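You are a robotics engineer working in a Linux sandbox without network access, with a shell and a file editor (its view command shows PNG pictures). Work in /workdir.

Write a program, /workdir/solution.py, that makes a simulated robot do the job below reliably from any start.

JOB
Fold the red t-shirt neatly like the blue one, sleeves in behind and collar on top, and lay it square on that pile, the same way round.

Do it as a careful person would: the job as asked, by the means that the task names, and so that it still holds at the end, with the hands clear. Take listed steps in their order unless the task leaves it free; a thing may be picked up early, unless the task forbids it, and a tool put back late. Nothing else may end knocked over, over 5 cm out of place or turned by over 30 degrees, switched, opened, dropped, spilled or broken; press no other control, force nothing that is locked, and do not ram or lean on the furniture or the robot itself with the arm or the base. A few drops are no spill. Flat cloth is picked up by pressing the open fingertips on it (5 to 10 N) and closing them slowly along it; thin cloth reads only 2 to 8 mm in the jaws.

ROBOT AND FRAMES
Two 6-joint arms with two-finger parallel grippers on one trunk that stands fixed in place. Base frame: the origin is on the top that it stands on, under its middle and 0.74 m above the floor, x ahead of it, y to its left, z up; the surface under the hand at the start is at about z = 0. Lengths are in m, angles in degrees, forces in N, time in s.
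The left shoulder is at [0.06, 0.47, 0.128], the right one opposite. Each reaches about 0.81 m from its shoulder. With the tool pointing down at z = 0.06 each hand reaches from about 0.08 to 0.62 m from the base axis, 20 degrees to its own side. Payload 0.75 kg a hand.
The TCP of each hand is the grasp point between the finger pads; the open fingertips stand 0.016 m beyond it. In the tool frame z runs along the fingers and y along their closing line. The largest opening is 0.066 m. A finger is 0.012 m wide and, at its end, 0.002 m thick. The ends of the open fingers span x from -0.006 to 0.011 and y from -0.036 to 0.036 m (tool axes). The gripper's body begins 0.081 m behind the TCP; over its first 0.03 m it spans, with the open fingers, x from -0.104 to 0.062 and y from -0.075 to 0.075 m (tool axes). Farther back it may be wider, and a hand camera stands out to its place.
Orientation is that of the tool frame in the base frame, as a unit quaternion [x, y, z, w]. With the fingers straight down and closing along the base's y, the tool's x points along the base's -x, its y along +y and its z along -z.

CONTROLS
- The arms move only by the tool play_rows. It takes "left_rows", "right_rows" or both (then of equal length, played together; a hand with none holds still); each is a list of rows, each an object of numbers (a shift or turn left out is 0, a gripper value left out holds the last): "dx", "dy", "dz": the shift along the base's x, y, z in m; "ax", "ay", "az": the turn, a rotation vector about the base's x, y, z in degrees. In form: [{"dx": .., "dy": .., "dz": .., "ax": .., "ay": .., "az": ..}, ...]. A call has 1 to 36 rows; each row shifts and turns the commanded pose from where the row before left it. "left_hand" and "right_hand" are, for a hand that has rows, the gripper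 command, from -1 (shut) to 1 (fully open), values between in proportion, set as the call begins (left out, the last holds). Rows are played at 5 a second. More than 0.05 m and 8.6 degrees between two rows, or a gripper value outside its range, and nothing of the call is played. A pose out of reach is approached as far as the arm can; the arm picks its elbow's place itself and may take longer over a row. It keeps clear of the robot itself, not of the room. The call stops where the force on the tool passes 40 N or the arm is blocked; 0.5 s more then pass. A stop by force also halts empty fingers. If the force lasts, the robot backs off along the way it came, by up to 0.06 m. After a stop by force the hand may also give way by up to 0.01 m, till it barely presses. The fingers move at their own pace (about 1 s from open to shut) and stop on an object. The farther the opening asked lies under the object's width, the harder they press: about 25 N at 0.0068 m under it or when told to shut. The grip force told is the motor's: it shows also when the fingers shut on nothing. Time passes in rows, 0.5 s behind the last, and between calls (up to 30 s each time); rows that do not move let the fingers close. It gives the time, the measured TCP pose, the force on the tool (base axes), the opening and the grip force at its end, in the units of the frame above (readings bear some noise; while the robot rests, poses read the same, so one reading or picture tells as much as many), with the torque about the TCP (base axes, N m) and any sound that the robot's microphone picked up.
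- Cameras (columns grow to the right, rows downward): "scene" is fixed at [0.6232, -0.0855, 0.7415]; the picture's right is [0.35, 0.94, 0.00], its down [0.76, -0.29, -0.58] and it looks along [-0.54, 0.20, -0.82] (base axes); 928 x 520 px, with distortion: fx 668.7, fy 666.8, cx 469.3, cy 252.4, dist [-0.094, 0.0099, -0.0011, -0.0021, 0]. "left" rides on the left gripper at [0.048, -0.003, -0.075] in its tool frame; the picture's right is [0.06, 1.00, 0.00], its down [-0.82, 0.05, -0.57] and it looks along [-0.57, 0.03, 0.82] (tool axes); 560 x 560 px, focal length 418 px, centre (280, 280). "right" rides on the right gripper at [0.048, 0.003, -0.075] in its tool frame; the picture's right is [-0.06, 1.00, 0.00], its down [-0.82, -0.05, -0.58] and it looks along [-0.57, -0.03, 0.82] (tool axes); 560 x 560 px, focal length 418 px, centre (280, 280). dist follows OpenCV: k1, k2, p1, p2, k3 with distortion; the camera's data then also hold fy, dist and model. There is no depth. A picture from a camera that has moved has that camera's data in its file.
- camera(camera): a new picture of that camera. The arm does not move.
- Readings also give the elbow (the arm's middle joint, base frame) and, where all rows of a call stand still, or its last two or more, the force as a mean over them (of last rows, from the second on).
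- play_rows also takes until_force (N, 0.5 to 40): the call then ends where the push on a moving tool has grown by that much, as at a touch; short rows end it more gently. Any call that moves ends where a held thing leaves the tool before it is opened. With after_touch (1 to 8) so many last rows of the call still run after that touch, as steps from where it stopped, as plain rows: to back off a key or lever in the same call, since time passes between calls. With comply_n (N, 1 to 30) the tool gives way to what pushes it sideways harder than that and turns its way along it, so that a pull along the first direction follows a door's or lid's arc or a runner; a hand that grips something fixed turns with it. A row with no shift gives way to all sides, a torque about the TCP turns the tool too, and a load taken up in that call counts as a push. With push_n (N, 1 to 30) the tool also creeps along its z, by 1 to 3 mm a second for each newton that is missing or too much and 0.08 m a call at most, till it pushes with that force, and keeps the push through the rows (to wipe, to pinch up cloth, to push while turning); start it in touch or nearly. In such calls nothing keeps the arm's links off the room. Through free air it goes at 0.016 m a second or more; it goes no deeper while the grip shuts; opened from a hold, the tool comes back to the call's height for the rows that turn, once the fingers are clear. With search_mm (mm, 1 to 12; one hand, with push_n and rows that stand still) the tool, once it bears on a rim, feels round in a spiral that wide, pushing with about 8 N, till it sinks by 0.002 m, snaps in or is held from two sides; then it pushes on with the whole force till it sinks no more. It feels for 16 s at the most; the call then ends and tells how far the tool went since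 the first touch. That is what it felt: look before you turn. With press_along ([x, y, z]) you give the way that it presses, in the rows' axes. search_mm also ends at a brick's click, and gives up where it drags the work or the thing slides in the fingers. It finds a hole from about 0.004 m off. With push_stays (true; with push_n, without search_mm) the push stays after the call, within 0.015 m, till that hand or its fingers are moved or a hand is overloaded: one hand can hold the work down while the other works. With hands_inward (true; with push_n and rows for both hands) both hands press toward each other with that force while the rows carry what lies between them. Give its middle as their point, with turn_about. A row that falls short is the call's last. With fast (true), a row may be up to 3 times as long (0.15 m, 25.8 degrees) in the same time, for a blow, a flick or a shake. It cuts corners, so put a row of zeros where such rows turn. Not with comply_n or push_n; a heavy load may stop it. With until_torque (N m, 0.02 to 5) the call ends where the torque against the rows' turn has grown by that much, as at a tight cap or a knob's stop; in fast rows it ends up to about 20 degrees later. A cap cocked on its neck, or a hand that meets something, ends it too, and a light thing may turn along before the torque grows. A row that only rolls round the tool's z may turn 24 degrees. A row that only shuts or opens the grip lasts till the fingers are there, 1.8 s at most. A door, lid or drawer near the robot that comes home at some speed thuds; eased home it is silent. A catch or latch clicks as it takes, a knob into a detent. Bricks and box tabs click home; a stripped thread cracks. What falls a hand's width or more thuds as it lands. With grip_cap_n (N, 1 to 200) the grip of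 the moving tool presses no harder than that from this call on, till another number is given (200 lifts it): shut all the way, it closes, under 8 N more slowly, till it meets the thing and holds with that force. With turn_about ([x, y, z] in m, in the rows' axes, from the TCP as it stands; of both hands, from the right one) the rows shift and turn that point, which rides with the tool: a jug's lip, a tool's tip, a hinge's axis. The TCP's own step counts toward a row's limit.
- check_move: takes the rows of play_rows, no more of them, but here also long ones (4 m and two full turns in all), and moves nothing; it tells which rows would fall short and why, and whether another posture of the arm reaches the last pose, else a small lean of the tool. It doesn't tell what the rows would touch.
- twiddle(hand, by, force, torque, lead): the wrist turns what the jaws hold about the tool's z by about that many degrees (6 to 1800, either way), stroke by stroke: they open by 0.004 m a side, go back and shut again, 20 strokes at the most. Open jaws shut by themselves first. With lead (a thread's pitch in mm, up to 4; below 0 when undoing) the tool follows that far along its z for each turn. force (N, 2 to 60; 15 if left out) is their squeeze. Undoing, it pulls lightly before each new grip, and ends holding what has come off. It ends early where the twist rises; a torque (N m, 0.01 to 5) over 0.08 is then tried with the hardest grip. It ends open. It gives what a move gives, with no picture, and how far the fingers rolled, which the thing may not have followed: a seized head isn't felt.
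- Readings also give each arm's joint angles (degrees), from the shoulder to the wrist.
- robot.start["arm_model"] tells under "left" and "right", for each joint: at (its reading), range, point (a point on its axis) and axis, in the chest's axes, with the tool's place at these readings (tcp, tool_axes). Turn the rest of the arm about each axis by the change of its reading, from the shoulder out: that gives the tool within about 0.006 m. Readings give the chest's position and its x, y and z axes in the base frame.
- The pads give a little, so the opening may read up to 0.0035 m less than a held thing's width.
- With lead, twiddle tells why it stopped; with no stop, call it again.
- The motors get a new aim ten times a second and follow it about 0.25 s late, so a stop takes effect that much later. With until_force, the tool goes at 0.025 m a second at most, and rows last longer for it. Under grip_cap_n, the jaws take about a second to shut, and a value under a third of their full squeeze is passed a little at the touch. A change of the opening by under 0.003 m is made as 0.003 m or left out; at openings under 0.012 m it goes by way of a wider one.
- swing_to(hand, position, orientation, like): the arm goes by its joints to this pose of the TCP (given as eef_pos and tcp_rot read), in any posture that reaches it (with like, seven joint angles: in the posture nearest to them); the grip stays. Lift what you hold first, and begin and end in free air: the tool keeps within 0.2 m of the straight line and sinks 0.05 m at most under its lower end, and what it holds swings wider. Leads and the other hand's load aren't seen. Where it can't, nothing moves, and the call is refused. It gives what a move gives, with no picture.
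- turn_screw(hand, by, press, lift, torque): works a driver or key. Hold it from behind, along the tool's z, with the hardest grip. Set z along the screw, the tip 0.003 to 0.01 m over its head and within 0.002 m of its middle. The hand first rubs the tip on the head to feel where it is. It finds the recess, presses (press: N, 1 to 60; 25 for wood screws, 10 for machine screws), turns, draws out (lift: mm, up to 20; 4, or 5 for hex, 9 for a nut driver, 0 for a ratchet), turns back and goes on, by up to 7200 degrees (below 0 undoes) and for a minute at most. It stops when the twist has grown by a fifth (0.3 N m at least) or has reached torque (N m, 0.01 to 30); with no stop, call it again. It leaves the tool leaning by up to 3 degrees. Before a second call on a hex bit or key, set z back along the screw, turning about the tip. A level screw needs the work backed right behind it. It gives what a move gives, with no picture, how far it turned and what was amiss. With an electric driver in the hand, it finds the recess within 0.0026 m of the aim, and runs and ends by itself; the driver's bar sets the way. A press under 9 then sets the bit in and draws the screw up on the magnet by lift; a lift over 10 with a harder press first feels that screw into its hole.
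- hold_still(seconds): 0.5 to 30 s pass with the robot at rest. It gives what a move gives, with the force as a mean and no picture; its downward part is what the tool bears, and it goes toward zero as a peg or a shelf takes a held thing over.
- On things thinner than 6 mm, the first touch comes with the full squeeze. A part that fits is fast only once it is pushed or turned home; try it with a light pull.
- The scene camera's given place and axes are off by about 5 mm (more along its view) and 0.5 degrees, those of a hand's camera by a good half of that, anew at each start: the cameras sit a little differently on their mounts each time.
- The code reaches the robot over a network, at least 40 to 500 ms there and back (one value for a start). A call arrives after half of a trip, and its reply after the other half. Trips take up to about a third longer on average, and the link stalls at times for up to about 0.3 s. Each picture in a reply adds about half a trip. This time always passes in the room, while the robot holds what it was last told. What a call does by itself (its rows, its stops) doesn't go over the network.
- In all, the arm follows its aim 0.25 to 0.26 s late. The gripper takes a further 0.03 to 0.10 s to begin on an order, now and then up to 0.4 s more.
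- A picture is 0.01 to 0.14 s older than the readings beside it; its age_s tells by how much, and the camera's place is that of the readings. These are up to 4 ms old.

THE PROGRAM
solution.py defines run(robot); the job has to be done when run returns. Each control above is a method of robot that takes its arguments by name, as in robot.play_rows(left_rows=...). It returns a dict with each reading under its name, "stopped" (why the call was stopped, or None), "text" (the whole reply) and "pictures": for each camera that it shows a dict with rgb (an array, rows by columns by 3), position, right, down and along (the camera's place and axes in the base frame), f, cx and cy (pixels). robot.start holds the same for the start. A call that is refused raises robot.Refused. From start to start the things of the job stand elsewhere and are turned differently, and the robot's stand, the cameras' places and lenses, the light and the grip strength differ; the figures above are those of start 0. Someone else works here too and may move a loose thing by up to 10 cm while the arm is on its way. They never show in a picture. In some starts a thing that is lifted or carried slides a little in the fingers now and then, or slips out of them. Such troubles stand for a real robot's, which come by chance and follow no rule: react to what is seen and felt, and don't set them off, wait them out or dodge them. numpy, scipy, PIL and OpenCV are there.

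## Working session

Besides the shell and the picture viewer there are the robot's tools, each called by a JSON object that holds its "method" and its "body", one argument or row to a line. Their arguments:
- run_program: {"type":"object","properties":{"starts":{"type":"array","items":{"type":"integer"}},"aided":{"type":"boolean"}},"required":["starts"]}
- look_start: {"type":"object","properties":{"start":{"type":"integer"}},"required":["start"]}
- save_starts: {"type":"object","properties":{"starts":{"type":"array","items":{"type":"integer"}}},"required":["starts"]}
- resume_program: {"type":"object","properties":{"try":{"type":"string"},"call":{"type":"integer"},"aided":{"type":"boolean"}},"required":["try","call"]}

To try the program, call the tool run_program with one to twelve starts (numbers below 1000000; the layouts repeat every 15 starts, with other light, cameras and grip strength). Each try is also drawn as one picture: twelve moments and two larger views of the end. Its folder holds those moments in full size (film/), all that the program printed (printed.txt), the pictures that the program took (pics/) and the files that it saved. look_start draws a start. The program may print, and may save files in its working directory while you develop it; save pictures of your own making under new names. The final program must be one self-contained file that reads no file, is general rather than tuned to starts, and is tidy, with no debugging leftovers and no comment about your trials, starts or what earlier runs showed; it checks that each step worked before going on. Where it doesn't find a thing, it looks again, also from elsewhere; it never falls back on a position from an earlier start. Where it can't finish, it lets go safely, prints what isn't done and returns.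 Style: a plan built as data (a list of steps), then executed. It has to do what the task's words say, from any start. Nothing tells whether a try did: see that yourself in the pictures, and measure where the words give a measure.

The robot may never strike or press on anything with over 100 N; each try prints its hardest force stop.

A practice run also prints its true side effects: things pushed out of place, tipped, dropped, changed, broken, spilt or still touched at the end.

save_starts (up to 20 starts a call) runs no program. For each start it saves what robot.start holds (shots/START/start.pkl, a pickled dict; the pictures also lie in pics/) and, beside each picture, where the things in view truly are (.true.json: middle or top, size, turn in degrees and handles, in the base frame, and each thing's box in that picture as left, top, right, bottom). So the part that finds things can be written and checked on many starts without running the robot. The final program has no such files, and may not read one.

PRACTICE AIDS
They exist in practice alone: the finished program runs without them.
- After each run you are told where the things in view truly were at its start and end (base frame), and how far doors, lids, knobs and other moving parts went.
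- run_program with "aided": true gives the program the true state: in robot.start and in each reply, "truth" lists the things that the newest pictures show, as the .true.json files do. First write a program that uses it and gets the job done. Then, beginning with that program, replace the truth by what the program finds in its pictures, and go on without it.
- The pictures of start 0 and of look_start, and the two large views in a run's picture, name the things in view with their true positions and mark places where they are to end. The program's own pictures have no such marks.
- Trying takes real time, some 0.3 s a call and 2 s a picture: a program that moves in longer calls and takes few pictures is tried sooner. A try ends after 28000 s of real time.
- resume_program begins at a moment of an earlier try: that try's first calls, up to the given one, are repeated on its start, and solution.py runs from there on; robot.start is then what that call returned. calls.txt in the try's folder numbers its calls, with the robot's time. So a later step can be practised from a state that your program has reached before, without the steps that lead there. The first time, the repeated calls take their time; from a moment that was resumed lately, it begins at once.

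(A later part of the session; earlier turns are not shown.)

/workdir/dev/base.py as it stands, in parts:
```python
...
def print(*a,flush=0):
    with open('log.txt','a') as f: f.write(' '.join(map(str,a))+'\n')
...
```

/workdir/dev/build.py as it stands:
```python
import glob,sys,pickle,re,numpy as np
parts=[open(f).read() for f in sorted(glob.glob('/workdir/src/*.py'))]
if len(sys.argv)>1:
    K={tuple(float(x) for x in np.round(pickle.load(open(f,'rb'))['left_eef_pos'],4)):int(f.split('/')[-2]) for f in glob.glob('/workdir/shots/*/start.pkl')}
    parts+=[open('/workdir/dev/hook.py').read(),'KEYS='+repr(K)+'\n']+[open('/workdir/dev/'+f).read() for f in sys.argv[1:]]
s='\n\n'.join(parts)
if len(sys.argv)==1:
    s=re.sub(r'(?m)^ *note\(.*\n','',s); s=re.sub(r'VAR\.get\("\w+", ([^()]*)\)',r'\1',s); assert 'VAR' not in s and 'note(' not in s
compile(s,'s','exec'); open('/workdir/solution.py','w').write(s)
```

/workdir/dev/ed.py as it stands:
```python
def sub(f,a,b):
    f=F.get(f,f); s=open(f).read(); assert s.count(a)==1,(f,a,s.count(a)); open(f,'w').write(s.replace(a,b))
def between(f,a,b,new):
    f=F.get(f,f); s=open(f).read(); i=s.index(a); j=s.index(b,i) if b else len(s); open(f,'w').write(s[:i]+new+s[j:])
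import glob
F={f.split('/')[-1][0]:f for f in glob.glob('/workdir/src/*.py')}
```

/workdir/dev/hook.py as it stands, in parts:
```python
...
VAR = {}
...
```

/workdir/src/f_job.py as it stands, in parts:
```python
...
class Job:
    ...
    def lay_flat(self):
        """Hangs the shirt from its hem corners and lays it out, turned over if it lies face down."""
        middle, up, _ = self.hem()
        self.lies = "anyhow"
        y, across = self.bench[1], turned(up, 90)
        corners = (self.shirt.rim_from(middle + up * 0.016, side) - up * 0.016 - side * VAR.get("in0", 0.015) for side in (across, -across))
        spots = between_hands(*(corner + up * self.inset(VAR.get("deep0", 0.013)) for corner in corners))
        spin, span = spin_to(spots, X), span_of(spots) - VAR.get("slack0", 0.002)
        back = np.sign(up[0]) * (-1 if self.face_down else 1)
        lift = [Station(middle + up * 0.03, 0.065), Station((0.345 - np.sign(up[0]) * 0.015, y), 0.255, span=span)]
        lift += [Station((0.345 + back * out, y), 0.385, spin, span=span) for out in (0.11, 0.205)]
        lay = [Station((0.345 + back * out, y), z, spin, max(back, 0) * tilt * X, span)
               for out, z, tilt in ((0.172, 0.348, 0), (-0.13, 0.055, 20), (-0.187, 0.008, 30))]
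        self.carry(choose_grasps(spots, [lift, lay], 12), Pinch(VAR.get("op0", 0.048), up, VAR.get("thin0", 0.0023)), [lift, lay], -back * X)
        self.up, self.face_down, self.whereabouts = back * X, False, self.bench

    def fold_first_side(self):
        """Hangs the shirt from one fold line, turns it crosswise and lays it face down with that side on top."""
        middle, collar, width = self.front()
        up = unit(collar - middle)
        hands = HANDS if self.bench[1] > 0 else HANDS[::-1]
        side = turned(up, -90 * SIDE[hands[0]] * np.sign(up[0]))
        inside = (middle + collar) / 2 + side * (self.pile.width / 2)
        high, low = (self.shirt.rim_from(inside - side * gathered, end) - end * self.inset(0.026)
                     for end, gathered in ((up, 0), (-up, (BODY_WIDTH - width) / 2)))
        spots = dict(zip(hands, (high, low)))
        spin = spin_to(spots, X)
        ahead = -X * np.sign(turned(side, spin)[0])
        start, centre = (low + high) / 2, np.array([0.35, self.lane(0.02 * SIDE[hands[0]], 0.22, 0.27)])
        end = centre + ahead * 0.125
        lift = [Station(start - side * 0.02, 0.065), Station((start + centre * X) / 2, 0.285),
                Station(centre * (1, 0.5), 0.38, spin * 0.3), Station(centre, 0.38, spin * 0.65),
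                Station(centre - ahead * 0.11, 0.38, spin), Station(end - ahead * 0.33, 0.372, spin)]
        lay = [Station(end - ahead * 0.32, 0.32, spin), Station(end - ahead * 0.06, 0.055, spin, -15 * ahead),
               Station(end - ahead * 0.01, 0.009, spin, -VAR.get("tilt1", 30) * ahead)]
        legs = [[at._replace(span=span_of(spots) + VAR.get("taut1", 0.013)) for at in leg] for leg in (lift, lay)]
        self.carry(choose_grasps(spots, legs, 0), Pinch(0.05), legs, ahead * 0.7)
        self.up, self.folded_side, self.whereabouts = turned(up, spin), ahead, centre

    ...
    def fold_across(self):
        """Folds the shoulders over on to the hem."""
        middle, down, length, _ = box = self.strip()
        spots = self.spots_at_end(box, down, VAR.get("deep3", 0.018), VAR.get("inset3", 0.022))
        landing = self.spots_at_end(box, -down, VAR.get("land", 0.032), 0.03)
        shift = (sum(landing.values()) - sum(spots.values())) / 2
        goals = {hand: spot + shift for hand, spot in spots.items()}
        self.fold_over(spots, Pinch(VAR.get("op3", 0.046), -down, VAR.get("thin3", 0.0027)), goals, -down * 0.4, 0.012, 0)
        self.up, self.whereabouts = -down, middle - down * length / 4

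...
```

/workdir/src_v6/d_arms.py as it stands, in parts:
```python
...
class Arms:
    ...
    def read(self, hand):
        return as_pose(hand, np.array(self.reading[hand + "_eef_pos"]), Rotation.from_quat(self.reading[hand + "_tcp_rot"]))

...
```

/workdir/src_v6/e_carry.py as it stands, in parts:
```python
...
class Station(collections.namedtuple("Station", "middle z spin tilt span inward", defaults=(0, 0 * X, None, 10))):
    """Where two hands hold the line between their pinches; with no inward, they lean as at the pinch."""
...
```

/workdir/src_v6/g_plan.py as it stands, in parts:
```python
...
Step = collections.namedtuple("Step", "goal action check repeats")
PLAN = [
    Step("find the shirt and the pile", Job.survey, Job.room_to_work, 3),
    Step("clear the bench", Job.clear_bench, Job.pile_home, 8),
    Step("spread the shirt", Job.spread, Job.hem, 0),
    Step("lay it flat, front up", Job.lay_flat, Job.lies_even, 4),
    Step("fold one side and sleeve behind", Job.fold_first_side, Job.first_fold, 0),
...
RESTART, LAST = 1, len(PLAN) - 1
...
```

View /workdir/pics/m.png

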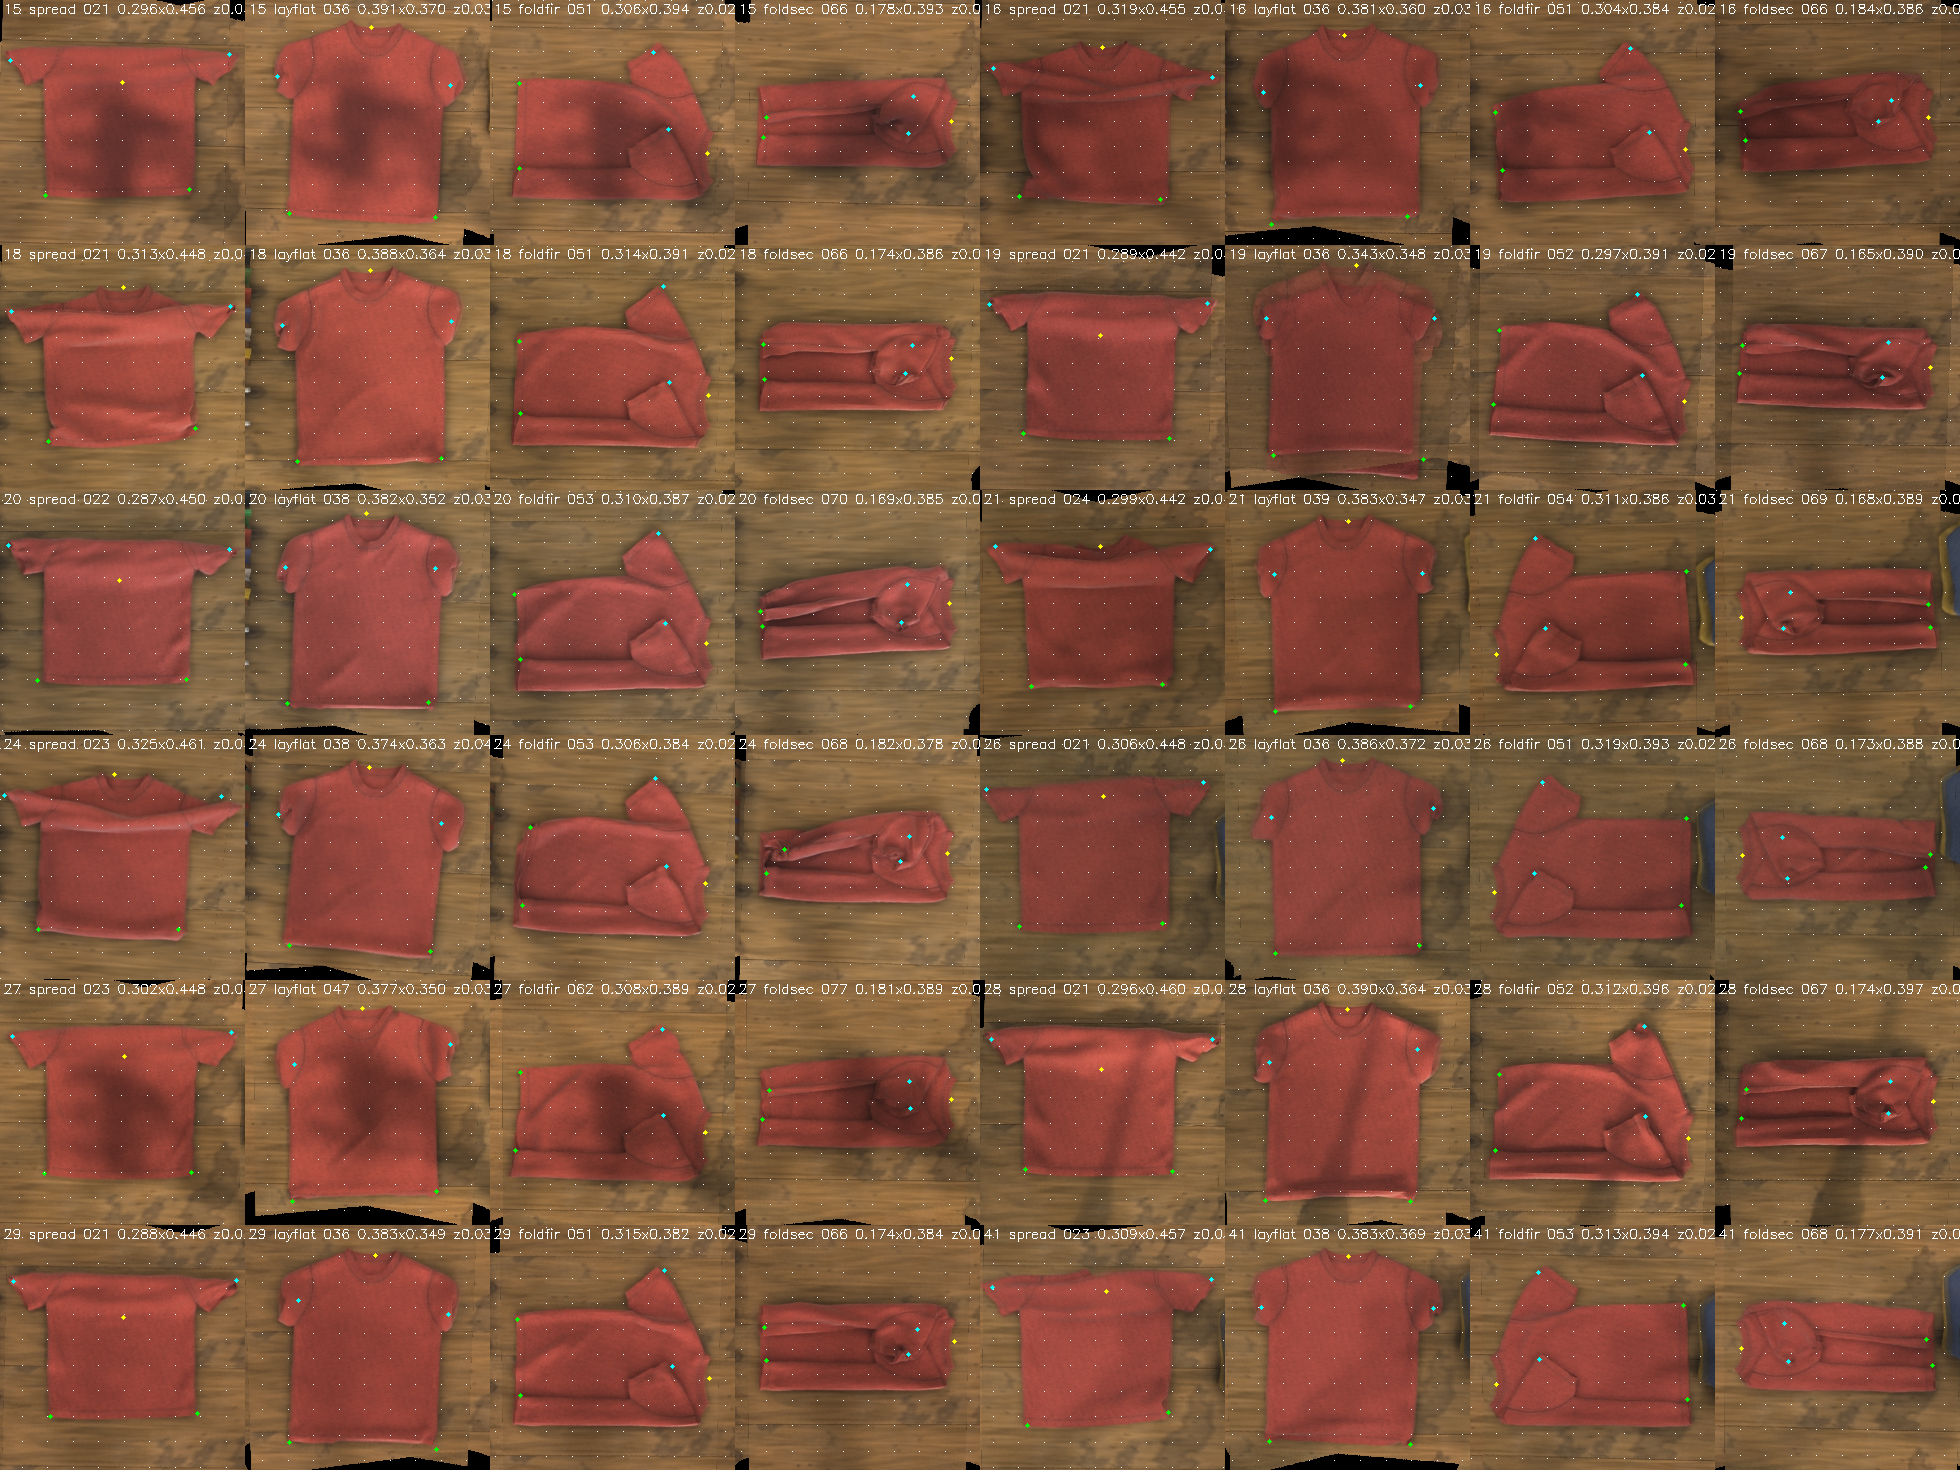

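```bash
cd /workdir/dev;  python3 top.py 4 480 .22 21:16,20,24,28:layflat@-1 21:16,20,24,28:foldfirstside@-1; grep foldfirst ../runs/021_start20/log.txt | grep '#' | cut -c1-200 | tail -8
```

```text
[560] foldfirstside #46 t79 l [ 0.159 -0.021 -0.   ] [-6  3  0] e [0 0 0] F [ 0 -1 10] w50.0 r [ 0.47  -0.023  0.004] [180  16   0] e [0 0 0] F [2 1 7] w49.8 
[631] foldfirstside #47 t85 l [ 0.159 -0.022 -0.   ] [-6  3  0] e [ 0 -1  0] F [0 2 8] w4.2 r [ 0.47  -0.023  0.005] [179  16   0] e [0 0 0] F [-3 -4  6] w3.4 
[719] foldfirstside #48 t92 l [0.547 0.029 0.356] [-94  40 -45] e [ -4  -3 -14] F [-4  3 -3] w4.0 r [ 0.553 -0.276  0.366] [90 29 20] e [-3  8 -4] F [-1  1  0] w3.2 
[770] foldfirstside #49 t96 l [0.231 0.033 0.024] [-96  32 -12] e [ 1  2 12] F [ 0 -2  1] w4.0 r [ 0.239 -0.284  0.016] [91 19 -3] e [ 2 -2  7] F [1 2 1] w3.2 
[784] foldfirstside #50 t97 l [0.233 0.035 0.023] [-96  33 -12] e [ 1  2 -1] F [ 0 -1  1] w20.0 r [ 0.235 -0.29   0.013] [91 17 -6] e [-4 -6 -4] F [-1 -2  0] w20.4 
[799] foldfirstside #51 t98 l [0.203 0.041 0.091] [-96  33 -11] e [  3   4 -14] F [-1  1 -3] w20.0 r [ 0.205 -0.293  0.09 ] [ 91  15 -11] e [ 4 -2 -3] F [ 0  0 -2] w20.4 
[806] foldfirstside #52 t102 l [0.233 0.088 0.477] [ 75   4 -71] e [-3 -7  7] F [-3  3 -4] w66.0 r [ 0.314 -0.138  0.469] [-87   4  52] e [ 0  6 -1] F [-4 -1 -5] w65.6 
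[809] foldfirstside #54 truth {'corners': [[0.21, 0.059, 0.019], [0.22, -0.312, 0.012], [0.526, -0.217, 0.003], [0.406, 0.059, 0.019]], 'top_z': 0.022, 'own_corners': [[0.271, 0.047, 0.007], [0.399, 0
```

View /workdir/pics/m.png

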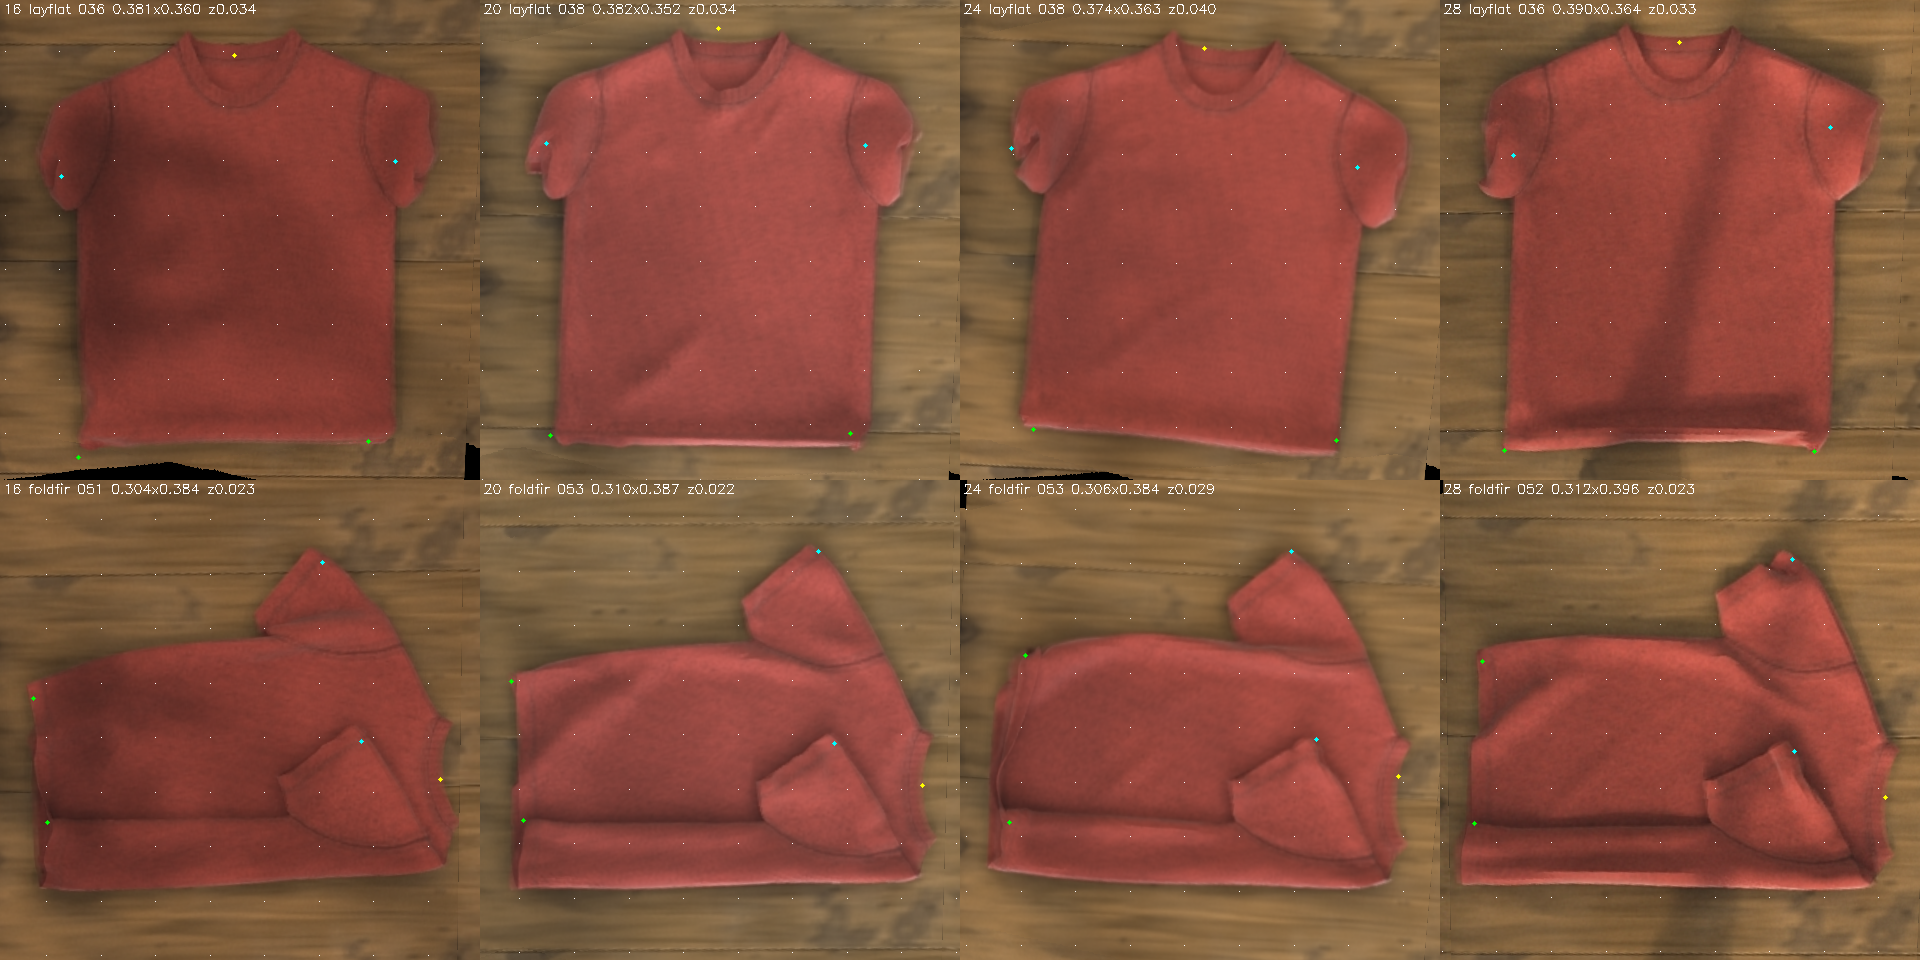

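```bash
cd /workdir/dev;  python3 top.py 8 245 .2 20::turnlengthwise@-1; cp ../pics/m.png /tmp/a.png; python3 top.py 6 326 .135 20::foldacross@-1; python3 -c "
from PIL import Image
a=Image.open('/tmp/a.png');b=Image.open('/workdir/pics/m.png');c=Image.new('RGB',(max(a.width,b.width),a.height+b.height));c.paste(a,(0,0));c.paste(b,(0,a.height));c.save('/workdir/pics/m.png')"; grep foldacross ../runs/020_start25/log.txt | grep '#' | cut -c1-200 | tail -12
```

```text
[1248] foldacross #86 t171 l [0.146 0.05  0.177] [-90   5 -29] e [-3  5 11] F [ 0 -1  2] w45.5 r [ 0.154 -0.078  0.174] [93  1 27] e [-3 -9 14] F [0 0 2] w46.0 
[1250] foldacross #87 t172 l [0.146 0.045 0.065] [-92   5 -29] e [0 2 0] F [ 0 -1  2] w45.5 r [ 0.154 -0.068  0.06 ] [95  2 27] e [-2  0  0] F [-1  0  2] w46.0 
[1260] foldacross #90 t174 l [0.144 0.042 0.015] [-93   5 -29] e [0 0 0] F [ 0 -1  2] w45.5 r [ 0.153 -0.068  0.01 ] [95  1 27] e [-2  0  0] F [0 0 2] w46.0 
[1279] foldacross #91 t175 l [0.144 0.04  0.01 ] [-93   5 -30] e [ 0 -2 -5] F [-1  2  8] w45.5 r [ 0.154 -0.066  0.008] [95  2 28] e [ 1  3 -2] F [-1 -1  8] w46.0 
[1298] foldacross #92 t176 l [0.144 0.04  0.01 ] [-93   4 -29] e [0 0 0] F [0 2 7] w45.7 r [ 0.154 -0.065  0.008] [94  1 29] e [0 1 0] F [-1 -1  8] w46.0 
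[1325] foldacross #93 t177 l [0.144 0.041 0.01 ] [-93   4 -28] e [0 0 0] F [1 2 8] w3.0 r [ 0.16  -0.065  0.009] [94  2 30] e [ 6 -1  1] F [ 1 -2  8] w7.5 
[1364] foldacross #94 t180 l [0.281 0.058 0.12 ] [-91   4 -27] e [ -5   4 -13] F [-3  5  0] w3.0 r [ 0.283 -0.066  0.117] [94 -1 27] e [ -9  -4 -12] F [-2 -3 -1] w3.5 
[1412] foldacross #95 t182 l [0.479 0.061 0.014] [-89 -19 -27] e [ 0 -3  5] F [1 0 2] w3.0 r [ 0.482 -0.048  0.012] [ 92 -19  31] e [-2  2  1] F [-9 -5  4] w3.5 
[1442] foldacross #96 t183 l [ 0.478  0.062 -0.   ] [-88 -19 -27] e [ -1   1 -15] F [10 -7  0] w20.0 r [ 0.483 -0.049  0.008] [ 92 -19  31] e [ 1 -1 -4] F [-8 -5  1] w19.5 
[1462] foldacross #97 t185 l [0.498 0.06  0.071] [-88 -14 -32] e [ 0 -2 -9] F [ 2 -2 -2] w20.0 r [ 0.503 -0.049  0.071] [ 92 -13  36] e [ -1  -1 -17] F [ 3  3 -2] w19.5 
[1471] foldacross #98 t188 l [0.316 0.13  0.487] [ 78   8 -62] e [13 -2 14] F [ 0  0 -2] w66.0 r [ 0.315 -0.128  0.485] [-78   6  64] e [15  3 12] F [ 0 -1 -2] w66.0 
[1474] foldacross #100 truth {'corners': [[0.333, 0.083, 0.014], [0.335, -0.075, 0.015], [0.512, -0.065, 0.017], [0.484, 0.099, 0.003]], 'top_z': 0.05, 'own_corners': [[0.484, 0.039, 0.008], [0.488, -
```

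View /workdir/pics/m.png

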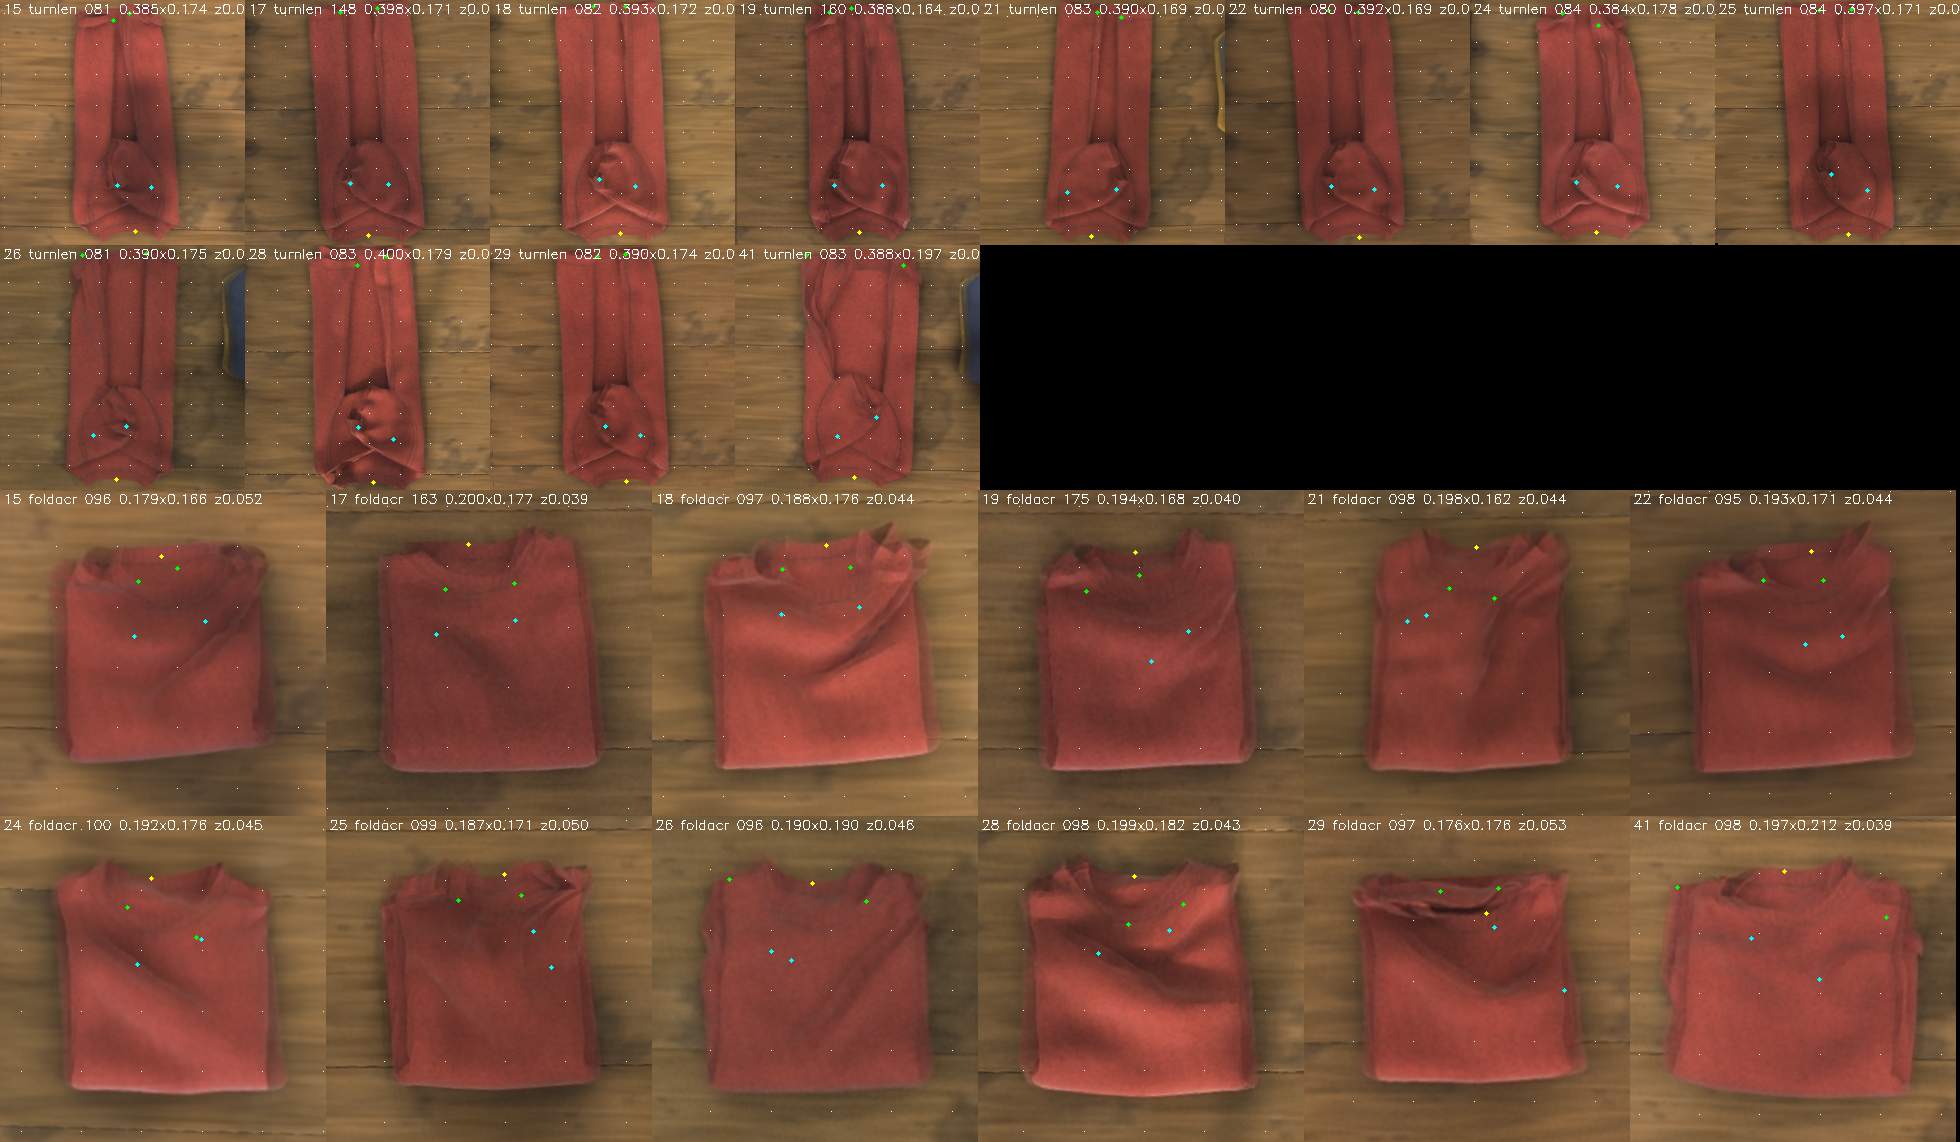

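```bash
cd /workdir; for d in runs/020_*; do echo -n "${d#*start} "; grep -h "truth" $d/log.txt | grep -E "foldacross|slideaside|layonpile|returnpile" | sed -E "s/.*\] (\w{5}).*'top_z': ([0-9.]+).*/\1 \2/" | tr '\n' ' '; echo; done; grep -h truth runs/020_start15/log.txt | tail -1; ls runs/020_start15/film | tail -5; python3 - <<'E'
from PIL import Image
import glob
print(Image.open('runs/020_start15/film.png').size)
E
```

```text
15 folda 0.052 slide 0.051 layon 0.051 layon 0.092 retur 0.092 retur 0.092 retur 0.092 retur 0.092 retur 0.092 
17 folda 0.039 slide 0.04 layon 0.04 layon 0.082 retur 0.082 retur 0.082 retur 0.082 retur 0.082 retur 0.082 retur 0.082 
18 folda 0.044 slide 0.039 layon 0.039 layon 0.084 retur 0.084 retur 0.081 retur 0.079 retur 0.079 
19 folda 0.04 slide 0.035 layon 0.035 layon 0.078 retur 0.078 retur 0.078 retur 0.078 
21 folda 0.044 slide 0.045 layon 0.045 layon 0.075 retur 0.075 retur 0.075 retur 0.075 retur 0.075 
22 folda 0.044 slide 0.041 layon 0.041 layon 0.077 retur 0.077 retur 0.077 retur 0.077 retur 0.077 retur 0.077 
24 folda 0.045 slide 0.042 layon 0.042 layon 0.077 retur 0.077 retur 0.077 retur 0.077 retur 0.077 retur 0.077 
25 folda 0.05 slide 0.041 layon 0.041 layon 0.073 retur 0.073 retur 0.073 retur 0.073 retur 0.073 retur 0.073 retur 0.073 
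26 folda 0.046 slide 0.037 layon 0.037 layon 0.075 retur 0.075 retur 0.074 
28 folda 0.043 slide 0.033 layon 0.033 layon 0.076 retur 0.075 retur 0.075 retur 0.076 retur 0.076 
29 folda 0.053 slide 0.052 layon 0.052 layon 0.077 retur 0.076 retur 0.077 retur 0.077 retur 0.077 
41 folda 0.039 slide 0.033 
[2739] returnpile #227 truth {'corners': [[0.307, -0.305, 0.056], [0.305, -0.462, 0.048], [0.458, -0.471, 0.06], [0.464, -0.308, 0.06]], 'top_z': 0.092, 'own_corners': [[0.455, -0.368, 0.056], [0.465, -0.404, 0.06], [0.411, -0.364, 0.048], [0.413, -0.423, 0.064]], 'lies_open': 0.25, 'neck': [0.47, -0.394, 0.063]}
07_200s.png
08_238s.png
09_294s.png
10_349s.png
11_395s.png
(1280, 1000)
```

View /workdir/runs/020_start15/film.png

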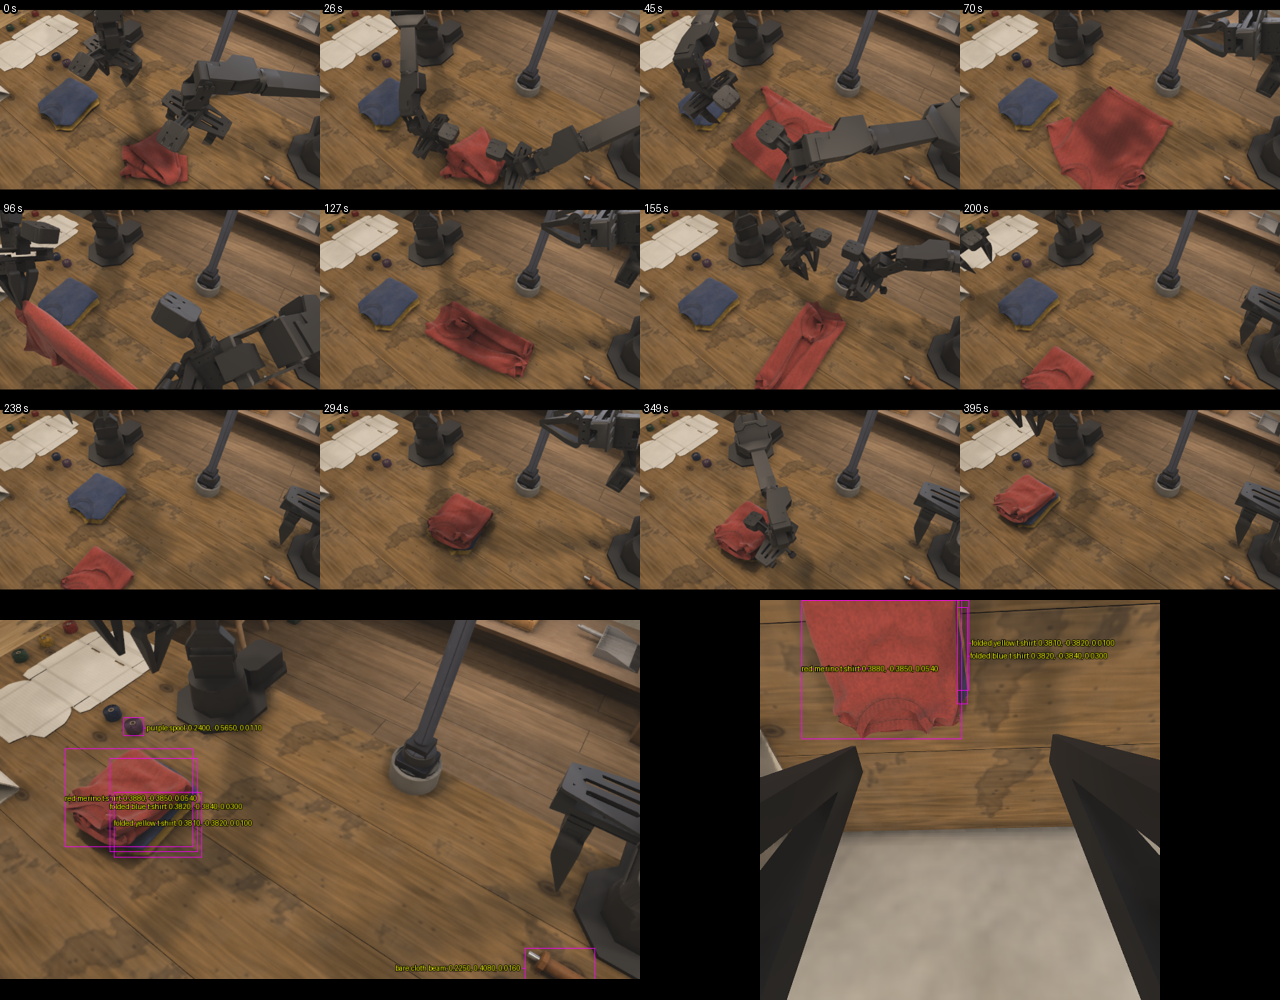

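```bash
cd /workdir; cat > /tmp/e.py <<'E'
exec(open('dev/ed.py').read())
sub('f','''        lay = [Station((0.345 + back * out, y), z, spin, max(back, 0) * tilt * X, span)
               for out, z, tilt in ((0.172, 0.348, 0), (-0.13, 0.055, 20), (-0.187, 0.008, 30))]''',
'''        tilt = X * (30 * max(back, 0) if self.face_down else VAR.get("tilt0", -20) * back)
        lay = [Station((0.345 + back * out, y), z, spin, part * tilt, span)
               for out, z, part in ((0.172, 0.348, 0), (-0.13, 0.055, 0.7), (-0.187, 0.008, 1))]''')
sub('f','''[lift, lay], -back * X)''','''[lift, lay], -back * X * VAR.get("wipe0", 1), VAR.get("rel0", 0.02))''')
sub('f','''        end = centre + ahead * 0.125
''','''        top, end = centre - ahead * 0.205, centre + ahead * VAR.get("end1", 0.155)
''')
sub('f','''Station(end - ahead * 0.33, 0.372, spin)]
        lay = [Station(end - ahead * 0.32, 0.32, spin), Station(end - ahead * 0.06, 0.055, spin, -15 * ahead),
               Station(end''','''Station(top, 0.372, spin)]
        lay = [Station(top + ahead * 0.01, 0.32, spin), Station(top + ahead * VAR.get("knee", 0.065), 0.235, spin),
               Station(end - ahead * VAR.get("low", 0.06), 0.055, spin, -15 * ahead), Station(end''')
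sub('f','''goals, -down * 0.4, 0.012, 0)''','''goals, -down * VAR.get("wipe3", 1), 0.012, 0)''')
E
python3 /tmp/e.py
cat > dev/exp.py <<'E'
TABLE_OF_VARS = {'all': dict(wall=2200),
 15: dict(wipe3=.7), 16: dict(), 18: dict(tilt0=0, wipe0=0, rel0=.05), 19: dict(low=.11, wipe3=.7), 20: dict(low=.11), 21: dict(tilt0=0),
 24: dict(low=.11, wipe3=.7), 26: dict(), 27: dict(tilt0=0, knee=.1), 28: dict(tilt0=0, wipe0=0, rel0=.05, low=.11), 29: dict(end1=.125, low=.09), 23: dict(tilt0=0, end1=.125, low=.09, wipe3=.7)}
def halt(self): raise Enough
PLAN.insert(9, Step("halt", halt, lambda job: 0, 0)); LAST += 1
E
python3 dev/build.py exp.py;  timeout 550 python3 dev/fake.py 15 18 21 24 26 29 2>&1 | tail -40 | cut -c1-250
```

```text
start 15
enough
start 18
enough
start 21
enough
start 24
  !! slideaside [ 0.011  0.581 66.752  9.759] {'left': array([  0.544,  -0.055,   0.008, -51.515,  26.966, -28.708]), 'right': array([ 0.546, -0.148,  0.011, 28.243,  5.929,  8.85 ])}
enough
start 26
enough
start 29
enough
```

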